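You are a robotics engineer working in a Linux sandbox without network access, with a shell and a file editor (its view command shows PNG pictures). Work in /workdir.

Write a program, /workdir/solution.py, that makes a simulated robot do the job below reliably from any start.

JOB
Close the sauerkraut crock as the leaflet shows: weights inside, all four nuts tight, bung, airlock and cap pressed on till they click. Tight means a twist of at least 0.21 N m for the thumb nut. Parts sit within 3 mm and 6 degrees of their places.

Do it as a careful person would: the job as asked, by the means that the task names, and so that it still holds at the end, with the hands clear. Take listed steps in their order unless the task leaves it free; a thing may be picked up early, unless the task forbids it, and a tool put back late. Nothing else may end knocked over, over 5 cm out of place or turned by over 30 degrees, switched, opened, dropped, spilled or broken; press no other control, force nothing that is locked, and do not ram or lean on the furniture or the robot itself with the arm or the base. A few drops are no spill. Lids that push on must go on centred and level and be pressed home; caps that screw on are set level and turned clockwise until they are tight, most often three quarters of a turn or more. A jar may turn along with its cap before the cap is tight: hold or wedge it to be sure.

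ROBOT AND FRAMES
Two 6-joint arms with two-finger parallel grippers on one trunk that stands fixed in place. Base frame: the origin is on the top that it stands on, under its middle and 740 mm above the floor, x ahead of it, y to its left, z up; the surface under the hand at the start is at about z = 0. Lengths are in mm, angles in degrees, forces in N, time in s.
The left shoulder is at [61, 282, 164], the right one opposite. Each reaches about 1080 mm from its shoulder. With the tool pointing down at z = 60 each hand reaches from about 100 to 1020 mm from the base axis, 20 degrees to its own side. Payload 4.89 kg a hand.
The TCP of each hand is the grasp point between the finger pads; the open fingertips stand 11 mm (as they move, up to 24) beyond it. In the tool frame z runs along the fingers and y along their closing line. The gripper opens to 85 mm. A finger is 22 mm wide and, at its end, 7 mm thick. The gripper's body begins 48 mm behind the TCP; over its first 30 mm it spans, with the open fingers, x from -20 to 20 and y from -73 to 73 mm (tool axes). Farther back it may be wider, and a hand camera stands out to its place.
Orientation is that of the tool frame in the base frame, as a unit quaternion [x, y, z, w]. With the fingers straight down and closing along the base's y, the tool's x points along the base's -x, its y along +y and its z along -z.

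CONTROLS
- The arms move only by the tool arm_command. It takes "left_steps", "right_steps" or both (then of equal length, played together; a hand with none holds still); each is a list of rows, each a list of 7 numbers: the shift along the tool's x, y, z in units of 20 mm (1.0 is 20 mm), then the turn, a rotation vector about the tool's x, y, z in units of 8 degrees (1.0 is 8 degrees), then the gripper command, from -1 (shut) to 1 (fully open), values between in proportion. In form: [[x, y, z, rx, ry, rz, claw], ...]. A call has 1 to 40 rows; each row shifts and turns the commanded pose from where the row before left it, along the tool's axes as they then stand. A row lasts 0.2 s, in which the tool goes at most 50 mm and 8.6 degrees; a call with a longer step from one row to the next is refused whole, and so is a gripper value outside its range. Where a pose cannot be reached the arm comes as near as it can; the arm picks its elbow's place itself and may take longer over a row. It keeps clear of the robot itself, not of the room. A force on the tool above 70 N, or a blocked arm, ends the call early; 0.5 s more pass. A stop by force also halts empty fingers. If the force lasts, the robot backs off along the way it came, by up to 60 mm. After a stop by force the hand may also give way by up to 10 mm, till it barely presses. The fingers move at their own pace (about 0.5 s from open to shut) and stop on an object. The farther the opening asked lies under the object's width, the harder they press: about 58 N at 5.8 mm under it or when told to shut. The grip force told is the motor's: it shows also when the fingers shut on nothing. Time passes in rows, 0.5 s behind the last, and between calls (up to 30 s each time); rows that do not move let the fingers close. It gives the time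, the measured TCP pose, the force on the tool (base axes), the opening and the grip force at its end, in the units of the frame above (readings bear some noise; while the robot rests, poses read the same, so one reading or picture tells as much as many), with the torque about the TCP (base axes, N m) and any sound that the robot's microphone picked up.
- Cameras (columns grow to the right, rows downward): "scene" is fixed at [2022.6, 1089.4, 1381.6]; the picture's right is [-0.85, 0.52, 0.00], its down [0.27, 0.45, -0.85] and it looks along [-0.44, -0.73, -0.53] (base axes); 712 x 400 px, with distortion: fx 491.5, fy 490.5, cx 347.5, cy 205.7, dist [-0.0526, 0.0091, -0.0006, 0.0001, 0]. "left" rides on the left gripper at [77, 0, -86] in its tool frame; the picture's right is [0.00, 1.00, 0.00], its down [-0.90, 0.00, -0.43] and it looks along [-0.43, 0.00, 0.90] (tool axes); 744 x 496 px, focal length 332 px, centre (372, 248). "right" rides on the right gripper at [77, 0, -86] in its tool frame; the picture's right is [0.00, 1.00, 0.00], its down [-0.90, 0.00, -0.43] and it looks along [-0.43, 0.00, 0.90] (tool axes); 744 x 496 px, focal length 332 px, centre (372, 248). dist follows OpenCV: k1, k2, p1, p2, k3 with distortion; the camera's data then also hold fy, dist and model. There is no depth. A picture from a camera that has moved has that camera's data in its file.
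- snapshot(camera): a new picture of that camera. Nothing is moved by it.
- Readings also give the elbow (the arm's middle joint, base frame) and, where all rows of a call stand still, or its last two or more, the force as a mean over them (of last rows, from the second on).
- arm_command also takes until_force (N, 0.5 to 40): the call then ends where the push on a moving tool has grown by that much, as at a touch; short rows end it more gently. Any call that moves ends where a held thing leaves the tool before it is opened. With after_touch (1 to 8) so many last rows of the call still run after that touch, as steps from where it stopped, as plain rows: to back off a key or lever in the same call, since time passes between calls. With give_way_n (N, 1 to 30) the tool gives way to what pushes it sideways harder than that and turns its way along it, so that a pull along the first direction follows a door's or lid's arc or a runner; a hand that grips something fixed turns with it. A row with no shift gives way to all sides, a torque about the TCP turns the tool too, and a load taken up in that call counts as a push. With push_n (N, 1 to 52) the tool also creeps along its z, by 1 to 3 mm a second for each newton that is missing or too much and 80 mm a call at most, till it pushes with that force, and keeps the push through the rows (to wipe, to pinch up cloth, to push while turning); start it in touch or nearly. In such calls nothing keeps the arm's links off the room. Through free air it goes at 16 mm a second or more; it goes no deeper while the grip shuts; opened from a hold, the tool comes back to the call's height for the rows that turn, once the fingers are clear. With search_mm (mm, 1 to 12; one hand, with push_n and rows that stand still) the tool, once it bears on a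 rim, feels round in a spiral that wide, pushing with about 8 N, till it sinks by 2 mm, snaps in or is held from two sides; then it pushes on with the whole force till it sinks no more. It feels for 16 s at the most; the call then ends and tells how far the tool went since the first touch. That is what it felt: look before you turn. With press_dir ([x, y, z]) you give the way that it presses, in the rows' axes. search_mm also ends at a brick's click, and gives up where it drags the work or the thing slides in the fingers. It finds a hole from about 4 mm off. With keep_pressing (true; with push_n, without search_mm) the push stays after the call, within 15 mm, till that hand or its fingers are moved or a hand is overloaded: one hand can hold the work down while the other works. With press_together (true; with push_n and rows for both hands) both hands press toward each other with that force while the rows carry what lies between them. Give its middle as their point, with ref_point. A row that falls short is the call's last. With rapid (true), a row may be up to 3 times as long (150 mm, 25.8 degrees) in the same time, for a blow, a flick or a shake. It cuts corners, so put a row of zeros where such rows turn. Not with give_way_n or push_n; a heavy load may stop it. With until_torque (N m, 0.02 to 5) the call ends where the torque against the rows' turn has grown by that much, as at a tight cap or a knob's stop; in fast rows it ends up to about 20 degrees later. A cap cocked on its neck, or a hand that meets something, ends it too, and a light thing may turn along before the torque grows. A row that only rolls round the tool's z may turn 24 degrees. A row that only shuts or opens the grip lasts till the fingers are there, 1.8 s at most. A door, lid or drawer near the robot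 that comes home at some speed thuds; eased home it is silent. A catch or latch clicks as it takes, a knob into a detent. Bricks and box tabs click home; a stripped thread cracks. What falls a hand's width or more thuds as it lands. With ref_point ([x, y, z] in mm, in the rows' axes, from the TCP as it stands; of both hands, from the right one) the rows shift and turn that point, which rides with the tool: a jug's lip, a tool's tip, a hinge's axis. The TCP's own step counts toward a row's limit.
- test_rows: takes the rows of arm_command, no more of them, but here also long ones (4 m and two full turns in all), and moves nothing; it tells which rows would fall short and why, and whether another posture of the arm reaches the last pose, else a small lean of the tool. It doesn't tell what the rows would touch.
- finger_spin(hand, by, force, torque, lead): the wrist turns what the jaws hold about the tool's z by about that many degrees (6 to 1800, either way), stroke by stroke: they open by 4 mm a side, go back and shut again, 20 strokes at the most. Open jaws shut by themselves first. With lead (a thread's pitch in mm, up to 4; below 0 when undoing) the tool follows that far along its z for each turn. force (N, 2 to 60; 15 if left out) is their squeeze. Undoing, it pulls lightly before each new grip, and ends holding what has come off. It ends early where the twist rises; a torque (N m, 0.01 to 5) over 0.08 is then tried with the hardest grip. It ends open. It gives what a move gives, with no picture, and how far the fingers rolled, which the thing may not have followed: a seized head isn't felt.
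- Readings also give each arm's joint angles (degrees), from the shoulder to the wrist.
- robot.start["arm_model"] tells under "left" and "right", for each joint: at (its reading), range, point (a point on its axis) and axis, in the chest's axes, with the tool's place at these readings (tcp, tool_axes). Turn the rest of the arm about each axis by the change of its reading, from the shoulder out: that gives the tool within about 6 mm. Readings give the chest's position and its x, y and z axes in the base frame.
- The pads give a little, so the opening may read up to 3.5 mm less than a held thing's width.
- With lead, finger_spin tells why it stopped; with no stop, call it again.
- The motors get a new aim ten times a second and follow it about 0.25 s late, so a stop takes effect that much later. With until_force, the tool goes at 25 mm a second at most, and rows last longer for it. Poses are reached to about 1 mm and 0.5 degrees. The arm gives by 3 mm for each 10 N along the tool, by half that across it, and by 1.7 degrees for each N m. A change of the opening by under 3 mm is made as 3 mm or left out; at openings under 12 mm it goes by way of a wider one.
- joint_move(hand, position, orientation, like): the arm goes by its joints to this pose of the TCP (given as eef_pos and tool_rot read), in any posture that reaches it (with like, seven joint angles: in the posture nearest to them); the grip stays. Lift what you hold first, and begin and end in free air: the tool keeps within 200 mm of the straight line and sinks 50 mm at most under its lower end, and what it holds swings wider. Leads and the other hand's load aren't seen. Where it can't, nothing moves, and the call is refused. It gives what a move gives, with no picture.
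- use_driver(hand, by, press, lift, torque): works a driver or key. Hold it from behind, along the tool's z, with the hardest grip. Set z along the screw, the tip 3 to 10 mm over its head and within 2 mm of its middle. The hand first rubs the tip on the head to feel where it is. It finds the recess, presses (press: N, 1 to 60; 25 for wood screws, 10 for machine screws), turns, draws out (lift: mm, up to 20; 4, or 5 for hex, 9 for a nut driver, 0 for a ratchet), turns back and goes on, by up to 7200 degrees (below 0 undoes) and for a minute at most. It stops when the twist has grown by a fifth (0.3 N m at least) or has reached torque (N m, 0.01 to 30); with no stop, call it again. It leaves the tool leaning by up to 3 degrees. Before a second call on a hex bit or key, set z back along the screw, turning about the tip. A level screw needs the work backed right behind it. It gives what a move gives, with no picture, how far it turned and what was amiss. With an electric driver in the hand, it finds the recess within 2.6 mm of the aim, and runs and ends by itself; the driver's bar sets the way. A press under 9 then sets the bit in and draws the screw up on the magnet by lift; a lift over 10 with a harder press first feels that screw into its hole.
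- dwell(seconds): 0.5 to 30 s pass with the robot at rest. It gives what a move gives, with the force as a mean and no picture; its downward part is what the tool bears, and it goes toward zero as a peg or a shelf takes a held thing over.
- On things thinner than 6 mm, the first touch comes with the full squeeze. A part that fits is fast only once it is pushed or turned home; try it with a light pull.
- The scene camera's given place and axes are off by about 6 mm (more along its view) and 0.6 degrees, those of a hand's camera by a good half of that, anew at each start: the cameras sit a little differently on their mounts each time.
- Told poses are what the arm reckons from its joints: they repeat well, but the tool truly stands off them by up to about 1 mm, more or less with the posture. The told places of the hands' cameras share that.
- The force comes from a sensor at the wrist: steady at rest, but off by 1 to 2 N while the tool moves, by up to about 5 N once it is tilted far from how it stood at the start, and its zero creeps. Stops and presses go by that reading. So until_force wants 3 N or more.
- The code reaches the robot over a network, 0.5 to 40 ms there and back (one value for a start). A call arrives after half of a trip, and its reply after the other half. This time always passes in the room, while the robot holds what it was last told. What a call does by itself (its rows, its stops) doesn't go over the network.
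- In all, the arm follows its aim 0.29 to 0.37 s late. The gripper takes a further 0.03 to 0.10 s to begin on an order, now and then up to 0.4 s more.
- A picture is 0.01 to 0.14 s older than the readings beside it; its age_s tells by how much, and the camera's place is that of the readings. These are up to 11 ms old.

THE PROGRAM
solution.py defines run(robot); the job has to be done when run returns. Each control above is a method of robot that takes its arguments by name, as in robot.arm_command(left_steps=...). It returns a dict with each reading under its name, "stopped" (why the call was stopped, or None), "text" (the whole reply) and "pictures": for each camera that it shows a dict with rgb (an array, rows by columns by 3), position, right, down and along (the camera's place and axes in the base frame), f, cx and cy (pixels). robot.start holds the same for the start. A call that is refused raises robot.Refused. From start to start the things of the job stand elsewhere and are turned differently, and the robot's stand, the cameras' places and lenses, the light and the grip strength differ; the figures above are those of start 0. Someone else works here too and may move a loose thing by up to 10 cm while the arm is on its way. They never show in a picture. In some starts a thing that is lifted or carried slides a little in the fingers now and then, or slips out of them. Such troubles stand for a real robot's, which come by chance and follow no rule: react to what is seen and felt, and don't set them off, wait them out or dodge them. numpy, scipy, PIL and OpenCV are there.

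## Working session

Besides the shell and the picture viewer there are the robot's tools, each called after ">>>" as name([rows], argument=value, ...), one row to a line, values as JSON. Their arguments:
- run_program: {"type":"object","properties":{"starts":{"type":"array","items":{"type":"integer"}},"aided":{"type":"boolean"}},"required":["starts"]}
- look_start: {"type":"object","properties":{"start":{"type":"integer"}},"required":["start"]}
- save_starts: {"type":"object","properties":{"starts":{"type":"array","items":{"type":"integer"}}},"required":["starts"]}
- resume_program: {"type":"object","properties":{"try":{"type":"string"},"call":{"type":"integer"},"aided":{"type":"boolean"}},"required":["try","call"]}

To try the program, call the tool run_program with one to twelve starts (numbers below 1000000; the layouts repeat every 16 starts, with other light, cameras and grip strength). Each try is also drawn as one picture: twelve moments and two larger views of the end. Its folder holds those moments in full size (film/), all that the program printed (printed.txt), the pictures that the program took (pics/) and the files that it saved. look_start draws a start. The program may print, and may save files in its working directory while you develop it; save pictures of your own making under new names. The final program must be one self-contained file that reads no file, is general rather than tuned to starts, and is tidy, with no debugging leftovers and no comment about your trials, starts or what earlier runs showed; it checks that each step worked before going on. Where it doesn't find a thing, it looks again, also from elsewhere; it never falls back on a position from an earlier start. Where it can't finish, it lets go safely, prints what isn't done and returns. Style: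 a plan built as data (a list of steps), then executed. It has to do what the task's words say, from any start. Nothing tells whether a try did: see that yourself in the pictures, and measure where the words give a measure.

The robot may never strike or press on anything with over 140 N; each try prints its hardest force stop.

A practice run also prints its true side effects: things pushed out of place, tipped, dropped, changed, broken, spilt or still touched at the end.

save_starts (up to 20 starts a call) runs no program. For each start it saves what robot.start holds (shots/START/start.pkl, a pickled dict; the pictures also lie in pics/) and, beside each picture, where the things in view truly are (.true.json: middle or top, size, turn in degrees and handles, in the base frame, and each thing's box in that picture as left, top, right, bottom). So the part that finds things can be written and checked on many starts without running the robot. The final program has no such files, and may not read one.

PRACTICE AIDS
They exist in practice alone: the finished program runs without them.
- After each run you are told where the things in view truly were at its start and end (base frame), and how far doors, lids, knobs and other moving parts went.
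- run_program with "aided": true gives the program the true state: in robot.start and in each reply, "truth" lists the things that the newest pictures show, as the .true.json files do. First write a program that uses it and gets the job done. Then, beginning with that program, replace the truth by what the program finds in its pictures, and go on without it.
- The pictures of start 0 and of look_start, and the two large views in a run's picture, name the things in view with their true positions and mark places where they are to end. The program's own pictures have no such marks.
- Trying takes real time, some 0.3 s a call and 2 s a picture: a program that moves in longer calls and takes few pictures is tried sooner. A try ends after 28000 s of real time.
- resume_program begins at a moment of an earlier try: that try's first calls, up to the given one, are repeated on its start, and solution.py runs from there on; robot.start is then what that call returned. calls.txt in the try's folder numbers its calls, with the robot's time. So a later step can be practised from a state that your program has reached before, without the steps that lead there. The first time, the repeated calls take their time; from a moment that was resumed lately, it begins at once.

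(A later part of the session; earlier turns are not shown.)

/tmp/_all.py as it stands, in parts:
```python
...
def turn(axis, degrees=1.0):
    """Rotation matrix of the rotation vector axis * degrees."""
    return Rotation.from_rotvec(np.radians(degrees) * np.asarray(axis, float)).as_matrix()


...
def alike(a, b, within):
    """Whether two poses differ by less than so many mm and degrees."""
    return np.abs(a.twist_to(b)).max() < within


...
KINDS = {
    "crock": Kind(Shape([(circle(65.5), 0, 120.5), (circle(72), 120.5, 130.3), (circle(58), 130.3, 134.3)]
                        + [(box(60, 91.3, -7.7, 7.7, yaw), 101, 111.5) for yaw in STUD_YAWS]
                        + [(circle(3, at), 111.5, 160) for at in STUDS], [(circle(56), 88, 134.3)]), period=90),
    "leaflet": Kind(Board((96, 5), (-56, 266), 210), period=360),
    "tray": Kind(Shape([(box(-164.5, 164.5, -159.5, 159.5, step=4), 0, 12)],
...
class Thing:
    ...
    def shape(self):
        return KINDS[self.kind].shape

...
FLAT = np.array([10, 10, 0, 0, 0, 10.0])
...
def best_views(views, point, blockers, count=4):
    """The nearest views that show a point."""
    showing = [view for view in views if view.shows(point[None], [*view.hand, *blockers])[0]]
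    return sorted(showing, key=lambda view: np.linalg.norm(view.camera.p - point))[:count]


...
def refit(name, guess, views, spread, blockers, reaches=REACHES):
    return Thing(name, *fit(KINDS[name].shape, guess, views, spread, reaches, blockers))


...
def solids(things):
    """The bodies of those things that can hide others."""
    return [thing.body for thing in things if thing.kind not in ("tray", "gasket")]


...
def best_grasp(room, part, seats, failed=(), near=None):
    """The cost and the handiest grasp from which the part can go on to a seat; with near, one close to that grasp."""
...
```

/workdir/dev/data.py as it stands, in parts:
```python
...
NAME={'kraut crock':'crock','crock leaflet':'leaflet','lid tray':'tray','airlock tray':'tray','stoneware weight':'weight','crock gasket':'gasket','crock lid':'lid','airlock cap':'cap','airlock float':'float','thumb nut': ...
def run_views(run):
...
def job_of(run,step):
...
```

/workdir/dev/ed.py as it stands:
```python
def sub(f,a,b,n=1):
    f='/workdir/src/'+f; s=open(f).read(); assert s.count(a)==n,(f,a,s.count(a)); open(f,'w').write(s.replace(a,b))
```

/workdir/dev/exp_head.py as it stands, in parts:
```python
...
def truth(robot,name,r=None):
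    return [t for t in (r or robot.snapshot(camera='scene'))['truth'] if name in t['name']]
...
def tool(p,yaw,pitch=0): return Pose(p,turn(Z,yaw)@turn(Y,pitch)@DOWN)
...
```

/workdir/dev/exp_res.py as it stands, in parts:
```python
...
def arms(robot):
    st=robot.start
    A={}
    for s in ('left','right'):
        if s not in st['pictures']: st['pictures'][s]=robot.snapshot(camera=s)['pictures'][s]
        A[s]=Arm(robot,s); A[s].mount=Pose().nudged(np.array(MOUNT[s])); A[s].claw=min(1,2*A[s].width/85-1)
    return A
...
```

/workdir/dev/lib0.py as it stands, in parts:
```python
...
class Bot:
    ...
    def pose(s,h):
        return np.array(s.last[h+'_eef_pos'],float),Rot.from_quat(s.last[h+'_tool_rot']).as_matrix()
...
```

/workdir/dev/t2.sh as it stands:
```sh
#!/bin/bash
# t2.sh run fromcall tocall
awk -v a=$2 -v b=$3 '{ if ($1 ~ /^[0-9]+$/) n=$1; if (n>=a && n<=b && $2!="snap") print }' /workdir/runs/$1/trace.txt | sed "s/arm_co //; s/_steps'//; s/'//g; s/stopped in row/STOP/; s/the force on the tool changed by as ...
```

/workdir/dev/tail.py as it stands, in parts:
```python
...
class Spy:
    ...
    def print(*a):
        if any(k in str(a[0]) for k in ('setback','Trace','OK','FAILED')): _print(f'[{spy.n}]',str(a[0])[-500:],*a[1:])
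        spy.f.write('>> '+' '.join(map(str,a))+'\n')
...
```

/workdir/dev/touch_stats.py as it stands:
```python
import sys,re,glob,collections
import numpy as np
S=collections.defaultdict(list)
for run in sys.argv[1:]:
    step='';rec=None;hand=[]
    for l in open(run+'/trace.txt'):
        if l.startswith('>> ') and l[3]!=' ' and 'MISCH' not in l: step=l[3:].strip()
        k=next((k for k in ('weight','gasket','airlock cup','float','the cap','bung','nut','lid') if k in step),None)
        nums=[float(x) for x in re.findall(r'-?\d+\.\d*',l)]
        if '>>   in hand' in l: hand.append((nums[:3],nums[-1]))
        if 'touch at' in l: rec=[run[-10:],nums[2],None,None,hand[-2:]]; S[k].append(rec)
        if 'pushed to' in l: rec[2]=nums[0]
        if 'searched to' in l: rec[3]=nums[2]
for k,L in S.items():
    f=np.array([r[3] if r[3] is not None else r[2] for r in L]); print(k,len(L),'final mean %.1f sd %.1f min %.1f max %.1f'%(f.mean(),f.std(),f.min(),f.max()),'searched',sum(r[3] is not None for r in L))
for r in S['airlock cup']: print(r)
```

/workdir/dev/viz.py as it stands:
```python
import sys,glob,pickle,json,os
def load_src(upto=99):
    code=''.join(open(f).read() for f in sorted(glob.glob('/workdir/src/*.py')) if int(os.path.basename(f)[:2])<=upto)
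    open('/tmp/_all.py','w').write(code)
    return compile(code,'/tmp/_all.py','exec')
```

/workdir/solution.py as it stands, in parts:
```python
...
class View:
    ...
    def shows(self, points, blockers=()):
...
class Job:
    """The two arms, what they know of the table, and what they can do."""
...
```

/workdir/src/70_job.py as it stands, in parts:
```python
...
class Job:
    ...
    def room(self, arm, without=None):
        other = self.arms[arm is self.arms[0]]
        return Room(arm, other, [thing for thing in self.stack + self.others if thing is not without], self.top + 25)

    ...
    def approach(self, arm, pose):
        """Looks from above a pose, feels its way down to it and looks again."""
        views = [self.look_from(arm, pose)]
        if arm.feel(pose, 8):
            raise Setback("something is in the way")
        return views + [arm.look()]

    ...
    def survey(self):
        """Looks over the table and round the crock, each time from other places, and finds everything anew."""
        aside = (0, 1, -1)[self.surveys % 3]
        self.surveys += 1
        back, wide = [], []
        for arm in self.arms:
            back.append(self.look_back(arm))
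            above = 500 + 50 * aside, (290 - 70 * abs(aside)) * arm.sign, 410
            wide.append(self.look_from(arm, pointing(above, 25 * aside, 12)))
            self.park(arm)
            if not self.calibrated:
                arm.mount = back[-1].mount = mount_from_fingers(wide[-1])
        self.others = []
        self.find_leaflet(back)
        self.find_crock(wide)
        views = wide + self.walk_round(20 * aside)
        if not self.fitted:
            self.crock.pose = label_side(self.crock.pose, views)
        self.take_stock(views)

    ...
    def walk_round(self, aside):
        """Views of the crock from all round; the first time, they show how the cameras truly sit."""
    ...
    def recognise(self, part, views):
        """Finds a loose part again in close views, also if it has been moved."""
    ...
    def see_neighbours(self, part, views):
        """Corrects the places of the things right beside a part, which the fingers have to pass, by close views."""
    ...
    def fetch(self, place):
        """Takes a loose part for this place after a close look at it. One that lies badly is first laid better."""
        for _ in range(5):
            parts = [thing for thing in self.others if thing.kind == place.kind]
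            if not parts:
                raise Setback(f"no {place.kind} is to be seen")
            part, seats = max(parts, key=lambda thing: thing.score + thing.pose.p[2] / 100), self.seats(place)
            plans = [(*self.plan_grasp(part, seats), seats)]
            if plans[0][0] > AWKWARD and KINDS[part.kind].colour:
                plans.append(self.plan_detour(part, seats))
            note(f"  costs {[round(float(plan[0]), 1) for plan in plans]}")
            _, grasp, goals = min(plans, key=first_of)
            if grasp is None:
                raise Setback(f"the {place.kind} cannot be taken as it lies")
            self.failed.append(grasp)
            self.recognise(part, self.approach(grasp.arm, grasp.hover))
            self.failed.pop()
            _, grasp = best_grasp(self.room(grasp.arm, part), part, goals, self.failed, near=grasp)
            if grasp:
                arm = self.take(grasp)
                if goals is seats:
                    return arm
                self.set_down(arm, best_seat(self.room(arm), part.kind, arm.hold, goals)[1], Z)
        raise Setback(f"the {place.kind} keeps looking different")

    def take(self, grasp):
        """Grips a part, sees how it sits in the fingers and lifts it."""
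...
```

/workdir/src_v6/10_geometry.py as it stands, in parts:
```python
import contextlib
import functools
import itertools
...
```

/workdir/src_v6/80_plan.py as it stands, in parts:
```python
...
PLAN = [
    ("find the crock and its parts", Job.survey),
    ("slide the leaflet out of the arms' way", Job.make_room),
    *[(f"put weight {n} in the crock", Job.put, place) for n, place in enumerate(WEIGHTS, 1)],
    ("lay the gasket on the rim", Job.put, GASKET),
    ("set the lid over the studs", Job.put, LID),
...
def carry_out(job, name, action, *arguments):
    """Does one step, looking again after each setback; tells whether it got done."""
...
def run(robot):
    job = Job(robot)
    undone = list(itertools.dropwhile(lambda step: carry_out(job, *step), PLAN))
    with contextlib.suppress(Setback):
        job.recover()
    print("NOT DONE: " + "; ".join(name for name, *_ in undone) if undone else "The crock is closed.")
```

View /tmp/m1.png

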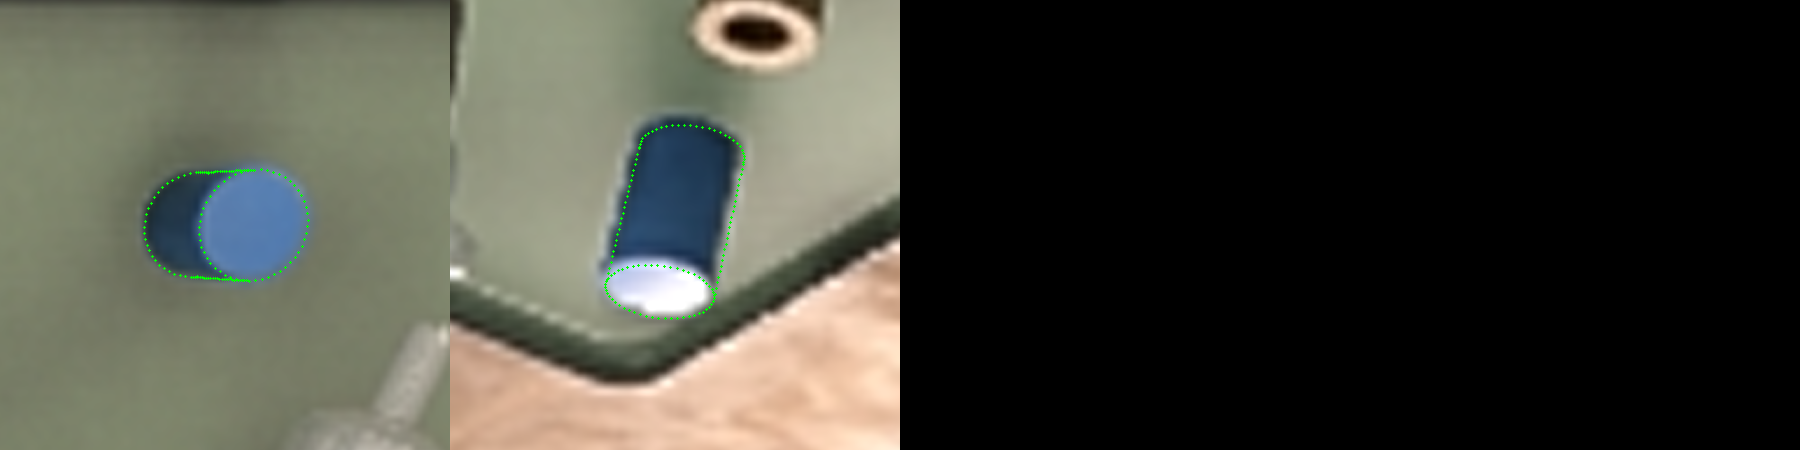

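```bash
cd /workdir/dev; export OMP_NUM_THREADS=1; cat > /tmp/t10.py <<'E'
import sys; sys.path.insert(0,'/workdir/dev')
from data import *
import re,ast
R=[[],[]]
for run in sorted(os.listdir('/workdir/runs')):
    if not re.match('02[156]_',run): continue
    V=run_views(run); job=job_of(run,1); truth=[]
    for l in open(f'/workdir/runs/{run}/trace.txt'):
        if '==== step 1' in l: break
        m=re.match(r'\s+T (.*?) (\[.*?\]) yaw (\S+) tilt (\S+)',l)
        if m and m[1] in NAME: truth.append((NAME[m[1]],np.array(ast.literal_eval(m[2]))))
    ns=sorted(V)[:10]; vs=[V[n]() for n in (ns[1],ns[3],*ns[4:])]
    for v in vs[2:]: v.mount=job.arms[v.side=='right'].mount
    for k in (0,1):
        if k:
            for v in vs: v.mount=job.arms[v.side=='right'].mount
        for t in job.others:
            if t.kind in('tray','leaflet','stand','weight') : continue
            c=min((p for n,p in truth if n==t.kind),key=lambda p:np.linalg.norm(p-t.middle)); mid=t.shape.bounds.mean(0)
            if np.linalg.norm(t.pose(mid)-c)>12: continue
            bl=solids([o for o in job.stack+job.others if o is not t and not KINDS[o.kind].colour])
            s=refit(t.kind,t.pose,best_views(vs,t.middle,bl),FLAT,bl); R[k].append((np.linalg.norm((s.pose(mid)-c)[:2]),s.score))
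for r in R:
    r=np.array(r); print(len(r),'err',np.percentile(r[:,0],[50,90,97,100]),'score',np.round(100*np.percentile(r[:,1],[0,3,10,50])))
E
python3 /tmp/t10.py
```

```text
299 err [1.  2.  2.8 6.5] score [40. 48. 56. 69.]
299 err [1.  2.  2.4 3.6] score [44. 54. 59. 75.]
```

```bash
cd /workdir; cat > /tmp/e5.py <<'E'
import sys; sys.path.insert(0,'/workdir/dev')
from ed import sub
sub('70_job.py','''        views = wide + self.walk_round(20 * aside)
''','''        views = wide + self.walk_round(20 * aside)
        for arm, view in zip(self.arms, wide):
            view.mount = arm.mount
''')
E
python3 /tmp/e5.py; cd dev; export OMP_NUM_THREADS=1; cat > /tmp/t11.py <<'E'
import sys; sys.path.insert(0,'/workdir/dev')
from data import *
import data,re,ast,time
for run in sys.argv[1:]:
    V=run_views(run); truth=[]; snaps=[]; step=0
    for l in open(f'/workdir/runs/{run}/trace.txt'):
        m=re.match(r'==== step (\d+)',l)
        if m: step=int(m[1])
        m=re.match(r'\s+T (.*?) (\[.*?\]) yaw (\S+) tilt (\S+)',l)
        if m and m[1] in NAME: truth.append((NAME[m[1]],np.array(ast.literal_eval(m[2]))))
        if m and m[1]=='airlock tray': truth.append(('stand',np.array(ast.literal_eval(m[2]))+turn(Z,float(m[3])-90)@[-80,0,2]))
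        m=re.match(r'(\d+) snap',l)
        if m: snaps.append(int(m[1]))
        if 'recognised' in l:
            job=job_of(run,step); views=[V[n]() for n in snaps[-2:]]; at=views[1].tool(70*Z)
            part=min((t for t in job.others if KINDS[t.kind].grip),key=lambda t:np.linalg.norm(t.middle-at))
            old={t:t.pose for t in job.others}; t0=time.time(); job.see_neighbours(part,views)
            for t in job.others:
                if t.pose is not old[t]:
                    mid=t.shape.bounds.mean(0); e=[min(np.linalg.norm(p(mid)-c) for k,c in truth if k==t.kind) for p in (old[t],t.pose)]
                    print(f'{run[9:]} {snaps[-1]} {part.kind}>{t.kind} {e[0]:.1f}>{e[1]:.1f}'+' WORSE'*int(e[1]>max(e[0],2)),end='; ')
print()
E
python3 /tmp/t11.py $(ls ../runs | grep ^026) > /tmp/a.txt & python3 /tmp/t11.py $(ls ../runs | grep ^021) > /tmp/b.txt; wait; cat /tmp/a.txt /tmp/b.txt
```

```text
64 139 nut>cup 0.4>0.6; 64 437 cup>stand 0.2>0.4; 66 177 nut>float 1.1>0.7; 66 215 nut>cap 0.5>0.9; 66 300 nut>cap 1.2>0.9; 67 207 nut>bung 0.9>1.4; 67 431 cup>stand 0.6>1.1; 69 139 nut>nut 0.4>0.5; 69 216 nut>stand 0.7>0.4; 69 398 bung>float 2.4>0.7; 71 166 nut>nut 0.9>0.8; 71 205 nut>nut 1.0>0.8; 71 282 nut>stand 1.0>0.4; 71 425 bung>cup 0.4>0.9; 71 467 cup>stand 1.0>0.2; 71 467 cup>float 1.8>1.2; 71 509 float>stand 1.0>0.3; 73 139 nut>nut 1.2>0.9; 73 139 nut>nut 1.2>1.4; 73 216 nut>cup 0.8>1.1; 73 397 bung>float 2.8>1.0; 73 478 float>stand 0.7>0.5; 74 298 nut>bung 0.8>1.1; 74 560 float>stand 0.8>0.5; 76 217 nut>nut 0.7>0.7; 76 255 nut>bung 3.1>3.0; 76 255 nut>float 3.2>0.9; 76 438 cup>stand 3.8>0.8; 76 438 cup>float 3.2>1.1; 76 442 cup>stand 3.8>0.8; 76 442 cup>float 3.2>1.2; 76 446 cup>stand 3.8>0.9; 76 446 cup>float 3.2>0.9; 76 450 cup>stand 3.8>0.9; 76 450 cup>float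 3.2>1.1; 76 454 cup>stand 3.8>0.7; 76 454 cup>float 3.2>0.9; 76 489 cup>stand 3.8>0.8; 76 489 cup>float 3.2>1.1; 76 523 cup>stand 3.8>1.6; 76 523 cup>float 3.2>0.8; 76 527 cup>stand 3.8>0.9; 76 527 cup>float 3.2>1.1; 76 567 float>stand 4.1>0.8; 77 244 nut>stand 0.9>1.0; 77 426 cup>stand 0.9>1.0; 77 426 cup>float 1.2>1.5; 77 467 float>cap 2.1>0.9; 79 234 nut>bung 1.0>0.8; 79 414 bung>float 1.8>1.0; 79 499 float>stand 1.9>0.3; 
33 245 nut>stand 0.8>0.6; 33 245 nut>float 1.0>0.9; 33 645 float>stand 0.2>0.5; 33 681 float>stand 0.2>0.9; 34 137 nut>float 1.2>1.6; 34 175 nut>cap 1.2>0.8; 34 434 cup>stand 0.5>0.7; 35 165 nut>bung 0.7>0.8; 35 424 cup>stand 0.4>0.3; 35 455 cup>stand 0.4>0.3; 36 250 nut>stand 1.0>1.1; 36 477 cup>stand 1.4>0.6; 36 528 cup>stand 1.4>0.6; 36 579 cup>stand 1.4>0.5; 38 240 nut>nut 1.2>1.4; 38 278 nut>bung 0.8>1.0; 38 420 bung>cup 1.5>2.1 WORSE; 38 465 cup>stand 0.6>1.3; 39 130 nut>nut 0.6>0.6; 39 130 nut>nut 1.1>1.1; 39 245 nut>stand 0.7>0.6; 39 387 bung>cup 1.3>1.6; 39 430 cup>stand 0.7>0.2; 40 206 nut>stand 0.4>0.4; 40 430 cup>stand 0.4>0.3; 40 470 float>cap 0.4>0.4; 40 514 float>cap 0.4>0.4; 40 557 float>cap 0.4>0.4; 40 600 float>cap 0.4>0.4; 42 206 nut>bung 1.1>1.0; 42 477 cup>stand 1.7>0.7; 42 519 float>stand 1.7>0.8; 43 179 nut>nut 0.9>0.7; 43 448 cup>float 1.5>0.7; 44 177 nut>nut 1.1>1.0; 44 253 nut>float 1.2>1.0; 44 253 nut>bung 2.0>0.9; 44 475 cup>stand 0.8>1.4; 44 475 cup>float 1.1>1.9; 44 515 float>stand 0.8>1.0; 44 558 float>stand 0.8>0.8; 46 166 nut>nut 1.4>1.4; 46 462 cup>stand 1.1>1.3; 46 504 float>cap 0.7>0.8; 47 166 nut>bung 0.6>0.6; 47 386 bung>float 0.7>0.6; 
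```

```bash
cd /workdir; bash dev/t2.sh 026_start76 434 455 170; python3 - <<'E'
import re,glob,collections
for f in sorted(glob.glob('/workdir/runs/02[156]_*/trace.txt')):
    name='';k=0;out=[]
    for l in open(f):
        if l.startswith('>> ') and l[3]!=' ': name=l[3:].strip(); k=0
        if 'recognised' in l: k+=1
        if 'in hand' in l or 'setback' in l:
            if k>1: out.append((name[:22],k))
            k=0
    if out: print(f[14:25],out)
E
```

```text
>>   track lid [ 0.7 -0.1 -0.1] (0.54) 1
>>   bung: off by [-0.1  0.   0.9],tilt 0.0,turn 0.0 (0.77)
>>   it clicked home
==== step 12 at call 434
>> press the airlock cup into the bung
>>   costs [16.3]
435 {left: 20} p=[477.1,410.2,228.9] w=85.2 g=0.1 [0.0,-0.6,1.1] 
437 {left: 28,uf: 8} p=[476.7,412.2,94.9] w=85.2 g=0.1 [-0.1,0.7,0.9] 
>>   recognised [404.9 377.   20.8] tilt 90 (0.61)
>>   costs [15.9]
439 {left: 10} p=[492.8,406.9,228.6] w=85.2 g=0.1 [-0.8,-0.9,0.5] 
441 {left: 30,uf: 8} p=[492.9,408.0,78.8] w=85.2 g=0.1 [-0.8,0.4,0.2] 
>>   recognised [404.8 377.1  20.8] tilt 90 (0.53)
>>   costs [inf,19.5]
443 {left: 14} p=[445.5,383.1,212.4] w=85.2 g=0.1 [0.0,0.6,1.2] 
445 {left: 21,uf: 8} p=[445.6,383.4,106.8] w=85.2 g=0.0 [0.3,0.4,1.0] 
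>>   recognised [405.2 377.6  20.8] tilt 90 (0.50)
>>   costs [16.3]
447 {left: 11} p=[475.8,409.8,228.2] w=85.2 g=0.2 [-0.2,-0.4,-0.3] 
449 {left: 27,uf: 8} p=[475.3,409.2,92.5] w=85.2 g=0.1 [0.8,0.0,1.4] 
>>   recognised [405.  376.7  20.8] tilt 90 (0.61)
>>   costs [inf,20.5]
451 {left: 12} p=[441.6,405.3,224.7] w=85.2 g=0.1 [0.1,0.6,0.1] 
453 {left: 24,uf: 8} p=[441.4,406.3,105.4] w=85.2 g=0.1 [0.3,0.6,1.4] 
>>   recognised [405.4 377.6  20.8] tilt 90 (0.50)
455 {left: 1} p=[442.7,406.2,104.5] w=85.2 g=0.1 [0.2,0.5,0.3] 
021_start36 [('press the bung into th', 2)]
021_start42 [('press the bung into th', 2)]
021_start43 [('press the bung into th', 3)]
025_start48 [('put the float in the c', 2)]
025_start53 [('nut 2', 2), ('press the bung into th', 2)]
025_start63 [('put the float in the c', 4), ('put the float in the c', 2)]
026_start76 [('press the airlock cup ', 5), ('press the airlock cup ', 2)]
```

```bash
cd /workdir; cat > /tmp/e6.py <<'E'
import sys; sys.path.insert(0,'/workdir/dev')
from ed import sub
sub('70_job.py','''        for _ in range(5):
            parts = [''','''        for earlier_looks in range(5):
            parts = [''')
sub('70_job.py','''            self.failed.append(grasp)
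            self.recognise(part, self.approach(grasp.arm, grasp.hover))
            self.failed.pop()
            _, grasp = best_grasp(self.room(grasp.arm, part), part, goals, self.failed, near=grasp)
            if grasp:
                arm = self.take(grasp)
''','''            expected = part.pose
            self.failed.append(grasp)
            self.recognise(part, self.approach(grasp.arm, grasp.hover))
            self.failed.pop()
            _, adjusted = best_grasp(self.room(grasp.arm, part), part, goals, self.failed, near=grasp)
            if adjusted or earlier_looks and alike(expected, part.pose, 2):
                arm = self.take(adjusted or grasp)
''')
E
python3 /tmp/e6.py; cd dev;  export OMP_NUM_THREADS=1; python3 touch_stats.py ../runs/026_* 2>&1 | tail -30; python3 final_err.py $(ls ../runs | grep ^026) | tail -30; grep -h "nut turned\|click" ../runs/026_start6[47]/trace.txt | grep ">>"
```

```text
weight 20 final mean -1.0 sd 0.8 min -2.6 max 0.8 searched 0
gasket 10 final mean 0.9 sd 1.0 min -1.1 max 2.3 searched 0
lid 10 final mean 0.3 sd 0.4 min -0.2 max 1.0 searched 0
nut 40 final mean -1.1 sd 1.2 min -3.4 max 1.6 searched 12
bung 10 final mean -1.6 sd 0.3 min -2.3 max -1.2 searched 0
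airlock cup 10 final mean -1.3 sd 0.9 min -2.9 max -0.2 searched 4
float 10 final mean -0.5 sd 0.7 min -1.6 max 1.1 searched 0
the cap 10 final mean -0.5 sd 0.3 min -1.3 max -0.2 searched 0
['26_start64', -0.4, -0.7, None, [([-0.4, 0.8, 0.0], 0.62), ([-0.0, -0.0, -0.0], 0.74)]]
['26_start66', -0.2, -0.6, None, [([0.9, -1.6, -0.4], 0.84), ([-0.0, -0.0, 1.8], 0.63)]]
['26_start67', 16.4, 16.1, -0.2, [([0.4, -0.7, 0.0], 0.55), ([-0.0, 0.0, -0.1], 0.49)]]
['26_start69', 14.1, -2.6, None, [([0.1, -0.9, 0.5], 0.75), ([-0.0, 0.0, -0.4], 0.74)]]
['26_start71', 15.5, 8.3, -0.9, [([-0.1, -0.3, 0.0], 0.61), ([0.0, 0.0, 0.1], 0.57)]]
['26_start73', -0.5, -0.7, None, [([-0.3, 0.6, 0.0], 0.55), ([-0.0, -0.0, -0.0], 0.65)]]
['26_start74', 17.2, 15.7, -0.7, [([-0.1, -0.6, 0.0], 0.57), ([-0.0, -0.0, 0.9], 0.55)]]
['26_start76', -2.6, -2.9, None, [([-1.4, 0.5, 0.0], 0.54), ([0.0, -0.0, -0.0], 0.53)]]
['26_start77', 14.3, 3.5, -2.0, [([1.8, 0.2, 0.0], 0.42), ([0.0, -0.0, 0.7], 0.41)]]
['26_start79', -1.5, -1.8, None, [([0.9, -0.4, -0.0], 0.6), ([-0.0, -0.0, -0.0], 0.57)]]
026_start64 gasket [-1, 0, 134] lid [0, 0, 152] bung [0, -1, 167] cup [0, -1, 196] float [-1, -1, 211] cap [-1, -1, 230]
026_start66 gasket [-1, 0, 134] lid [0, -1, 152] bung [-1, 0, 165] cup [-1, 0, 196] float [-3, 0, 211] cap [-2, 0, 230]
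026_start67 gasket [-2, 0, 133] lid [-2, 0, 152] bung [-2, -1, 165] cup [-2, -1, 196] float [-2, 0, 211] cap [-2, -1, 230]
026_start69 gasket [-1, -1, 134] lid [-1, -1, 153] bung [-1, -2, 166] cup [-1, -2, 196] float [-1, -1, 211] cap [-1, -1, 230]
026_start71 gasket [1, -1, 134] lid [0, 0, 152] bung [0, 0, 167] cup [0, -1, 196] float [-1, 0, 211] cap [0, -1, 230]
026_start73 gasket [-3, 0, 133] lid [-2, -1, 153] bung [-2, -2, 167] cup [-1, -2, 196] float [-2, -1, 211] cap [-2, -2, 230]
026_start74 gasket [0, 0, 134] lid [-1, 2, 152] bung [-1, 2, 167] cup [-1, 2, 196] float [-1, 2, 211] cap [-1, 2, 230]
026_start76 gasket [2, 0, 134] lid [0, 1, 152] bung [0, 1, 165] cup [1, 1, 196] float [-1, 1, 211] cap [0, 1, 230]
026_start77 gasket [0, 0, 134] lid [1, 0, 153] bung [0, 0, 167] cup [-1, 0, 196] float [-1, 0, 211] cap [-1, 0, 230]
026_start79 gasket [0, -1, 134] lid [-1, -2, 152] bung [-1, -2, 167] cup [-1, -3, 196] float [-2, -2, 211] cap [-1, -2, 230]
>>   nut turned by 1620 degrees
>>   nut turned by 1620 degrees
>>   nut turned by 1620 degrees
>>   nut turned by 1620 degrees
>>   nut turned by 573 degrees, to 0.3 N m
>>   nut turned by 517 degrees, to 0.3 N m
>>   nut turned by 494 degrees, to 0.3 N m
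>>   nut turned by 504 degrees, to 0.3 N m
>>   nut turned by 0 degrees, to 0.3 N m
>>   nut turned by 0 degrees, to 0.3 N m
>>   nut turned by 0 degrees, to 0.3 N m
>>   nut turned by 0 degrees, to 0.3 N m
>>   it clicked home
>>   it clicked home
>>   it clicked home
>>   nut turned by 1620 degrees
>>   nut turned by 1620 degrees
>>   nut turned by 1620 degrees
>>   nut turned by 1620 degrees
>>   nut turned by 585 degrees, to 0.3 N m
>>   nut turned by 497 degrees, to 0.3 N m
>>   nut turned by 533 degrees, to 0.3 N m
>>   nut turned by 547 degrees, to 0.3 N m
>>   nut turned by 0 degrees, to 0.3 N m
>>   nut turned by 26 degrees, to 0.3 N m
>>   nut turned by 1 degrees, to 0.3 N m
>>   nut turned by 0 degrees, to 0.3 N m
>>   it clicked home
>>   it clicked home
>>   it clicked home
```

```bash
cd /workdir; grep -h "float: off by" runs/02[156]_*/trace.txt | sed 's/>>   float: off by//; s/  */ /g' | awk '{printf "%s | ", $0} END {print ""}' | sed 's/, turn 0.0//g; s/, tilt 0.0//g'; python3 - <<'E'
import re,glob,ast,numpy as np
for f in sorted(glob.glob('/workdir/runs/02[156]_*/trace.txt')):
    T={}
    for l in open(f):
        m=re.match(r'\s+T (.*?) (\[.*?\]) yaw (\S+) tilt (\S+)',l)
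        if m: T[m[1]]=(np.array(ast.literal_eval(m[2])),m[4])
    if T['airlock float'][0][2]>200: print(f[23:25],(T['airlock float'][0]-T['airlock cup'][0])[:2],T['airlock float'][1],end='; ')
E
```

```text
 [ -32. 221.6 -191. ] (0.76) |  [-0.3 1.3 -0.9] (0.86) |  [-1. -0.3 -0.3] (0.70) |  [-1.2 1.2 -0.7] (0.84) |  [-0.2 0.9 -0.1] (0.81) |  [ -36.9 398.3 -191. ] (0.85) |  [ -38.2 398.4 -191. ] (0.89) |  [ -37.4 397.8 -191. ] (0.80) |  [ -36.2 399.4 -191. ] (0.82) |  [ 0.1 0. -0. ] (0.78) |  [ 71.1 400.9 -191. ] (0.92) |  [ 72.2 402.1 -191. ] (0.92) |  [ 72.7 401.7 -191. ] (0.89) |  [-1.2 0.2 -0.3] (0.83) |  [-0.9 0.5 0.5] (0.83) |  [ 0.2 -0.6 -1.4] (0.82) |  [-129.6 276. -191. ] (0.72) |  [-1.2 0.3 0.3] (0.82) |  [-1.9 1.8 0. ] (0.83) |  [-0.2 -1.1 -1. ] (0.77) |  [-0. 0.4 -0.4] (0.81) |  [-1.1 -0.3 0.2] (0.79) |  [ 0.4 0.7 -1.4] (0.80) |  [-0.5 0.4 -0.5] (0.78) |  [-0.8 0.2 -0.2] (0.82) |  [-0.6 1. -0.5] (0.78) |  [ 118.8 233.3 -196.8], tilt 90.0 (0.72) |  [ 2.1 -1. -0.1] (0.82) |  [ -23.4 382.6 -191. ] (0.67) |  [-0.8 0.1 -0.7] (0.82) |  [-1.6 0.8 -0.3] (0.84) |  [-0.4 1.1 -0.4] (0.72) |  [ 0.2 -0.1 -1.1] (0.83) |  [-1.4 1.3 -0.4] (0.84) |  [-0.7 0.4 -1. ] (0.76) |  [-0.7 0.2 0. ] (0.79) |  [-1.2 0.3 -0.4] (0.79) |  [-0.6 -0.2 -0.2] (0.77) |  [-0.3 0.4 -0.9] (0.69) | 
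33 [-1.  1.] 0; 34 [-1. -1.] 1; 35 [-1.  2.] 0; 36 [-1.  2.] 0; 38 [-36. 399.] 1; 39 [0. 0.] 0; 40 [-1.  1.] 0; 42 [-1.  0.] 0; 43 [ 0. -1.] 0; 44 [-1.  0.] 0; 46 [-2.  2.] 0; 48 [-1. -2.] 0; 50 [0. 1.] 0; 53 [-1. -1.] 0; 54 [0. 1.] 0; 57 [-1.  1.] 0; 59 [-1.  0.] 0; 61 [-1.  1.] 0; 63 [ 2. -1.] 0; 64 [-1.  0.] 0; 66 [-2.  0.] 1; 67 [0. 1.] 0; 69 [0. 1.] 0; 71 [-1.  1.] 1; 73 [-1.  1.] 0; 74 [0. 0.] 0; 76 [-2.  0.] 0; 77 [0. 0.] 0; 79 [-1.  1.] 0; 
```

```bash
cd /workdir; cat > /tmp/e7.py <<'E'
import sys; sys.path.insert(0,'/workdir/dev')
from ed import sub
sub('10_geometry.py','''import contextlib
''','''"""Closes the sauerkraut crock as its leaflet shows.

The hand cameras find each thing by fitting a model of its edges to their pictures. Each part is looked at from close
by, taken, looked at in the fingers, felt into its place and inspected there. The steps are listed in PLAN, at the end.
Lengths are in mm, angles in degrees, forces in N and torques in N m.
"""
import contextlib
''')
sub('80_plan.py','''    job = Job(robot)
    undone = list(itertools.dropwhile(lambda step: carry_out(job, *step), PLAN))
''','''    job, undone = Job(robot), list(PLAN)
    while undone and carry_out(job, *undone[0]):
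        undone.pop(0)
''')
E
python3 /tmp/e7.py; python3 dev/build.py final; awk 'length>120' solution.py; grep -n "note\|truth" solution.py; tail -22 solution.py; cp -r src src_v7
```

```text
1743 lines
    """Does one step, looking again after each setback; tells whether it got done."""
    print(name)
    for attempt in range(ATTEMPTS):
        try:
            if attempt:
                job.recover()
                if action is not Job.survey:
                    job.survey()
            action(job, *arguments)
            return True
        except Setback as setback:
            print(f"  setback: {setback}")
    return False


def run(robot):
    job, undone = Job(robot), list(PLAN)
    while undone and carry_out(job, *undone[0]):
        undone.pop(0)
    with contextlib.suppress(Setback):
        job.recover()
    print("NOT DONE: " + "; ".join(name for name, *_ in undone) if undone else "The crock is closed.")
```

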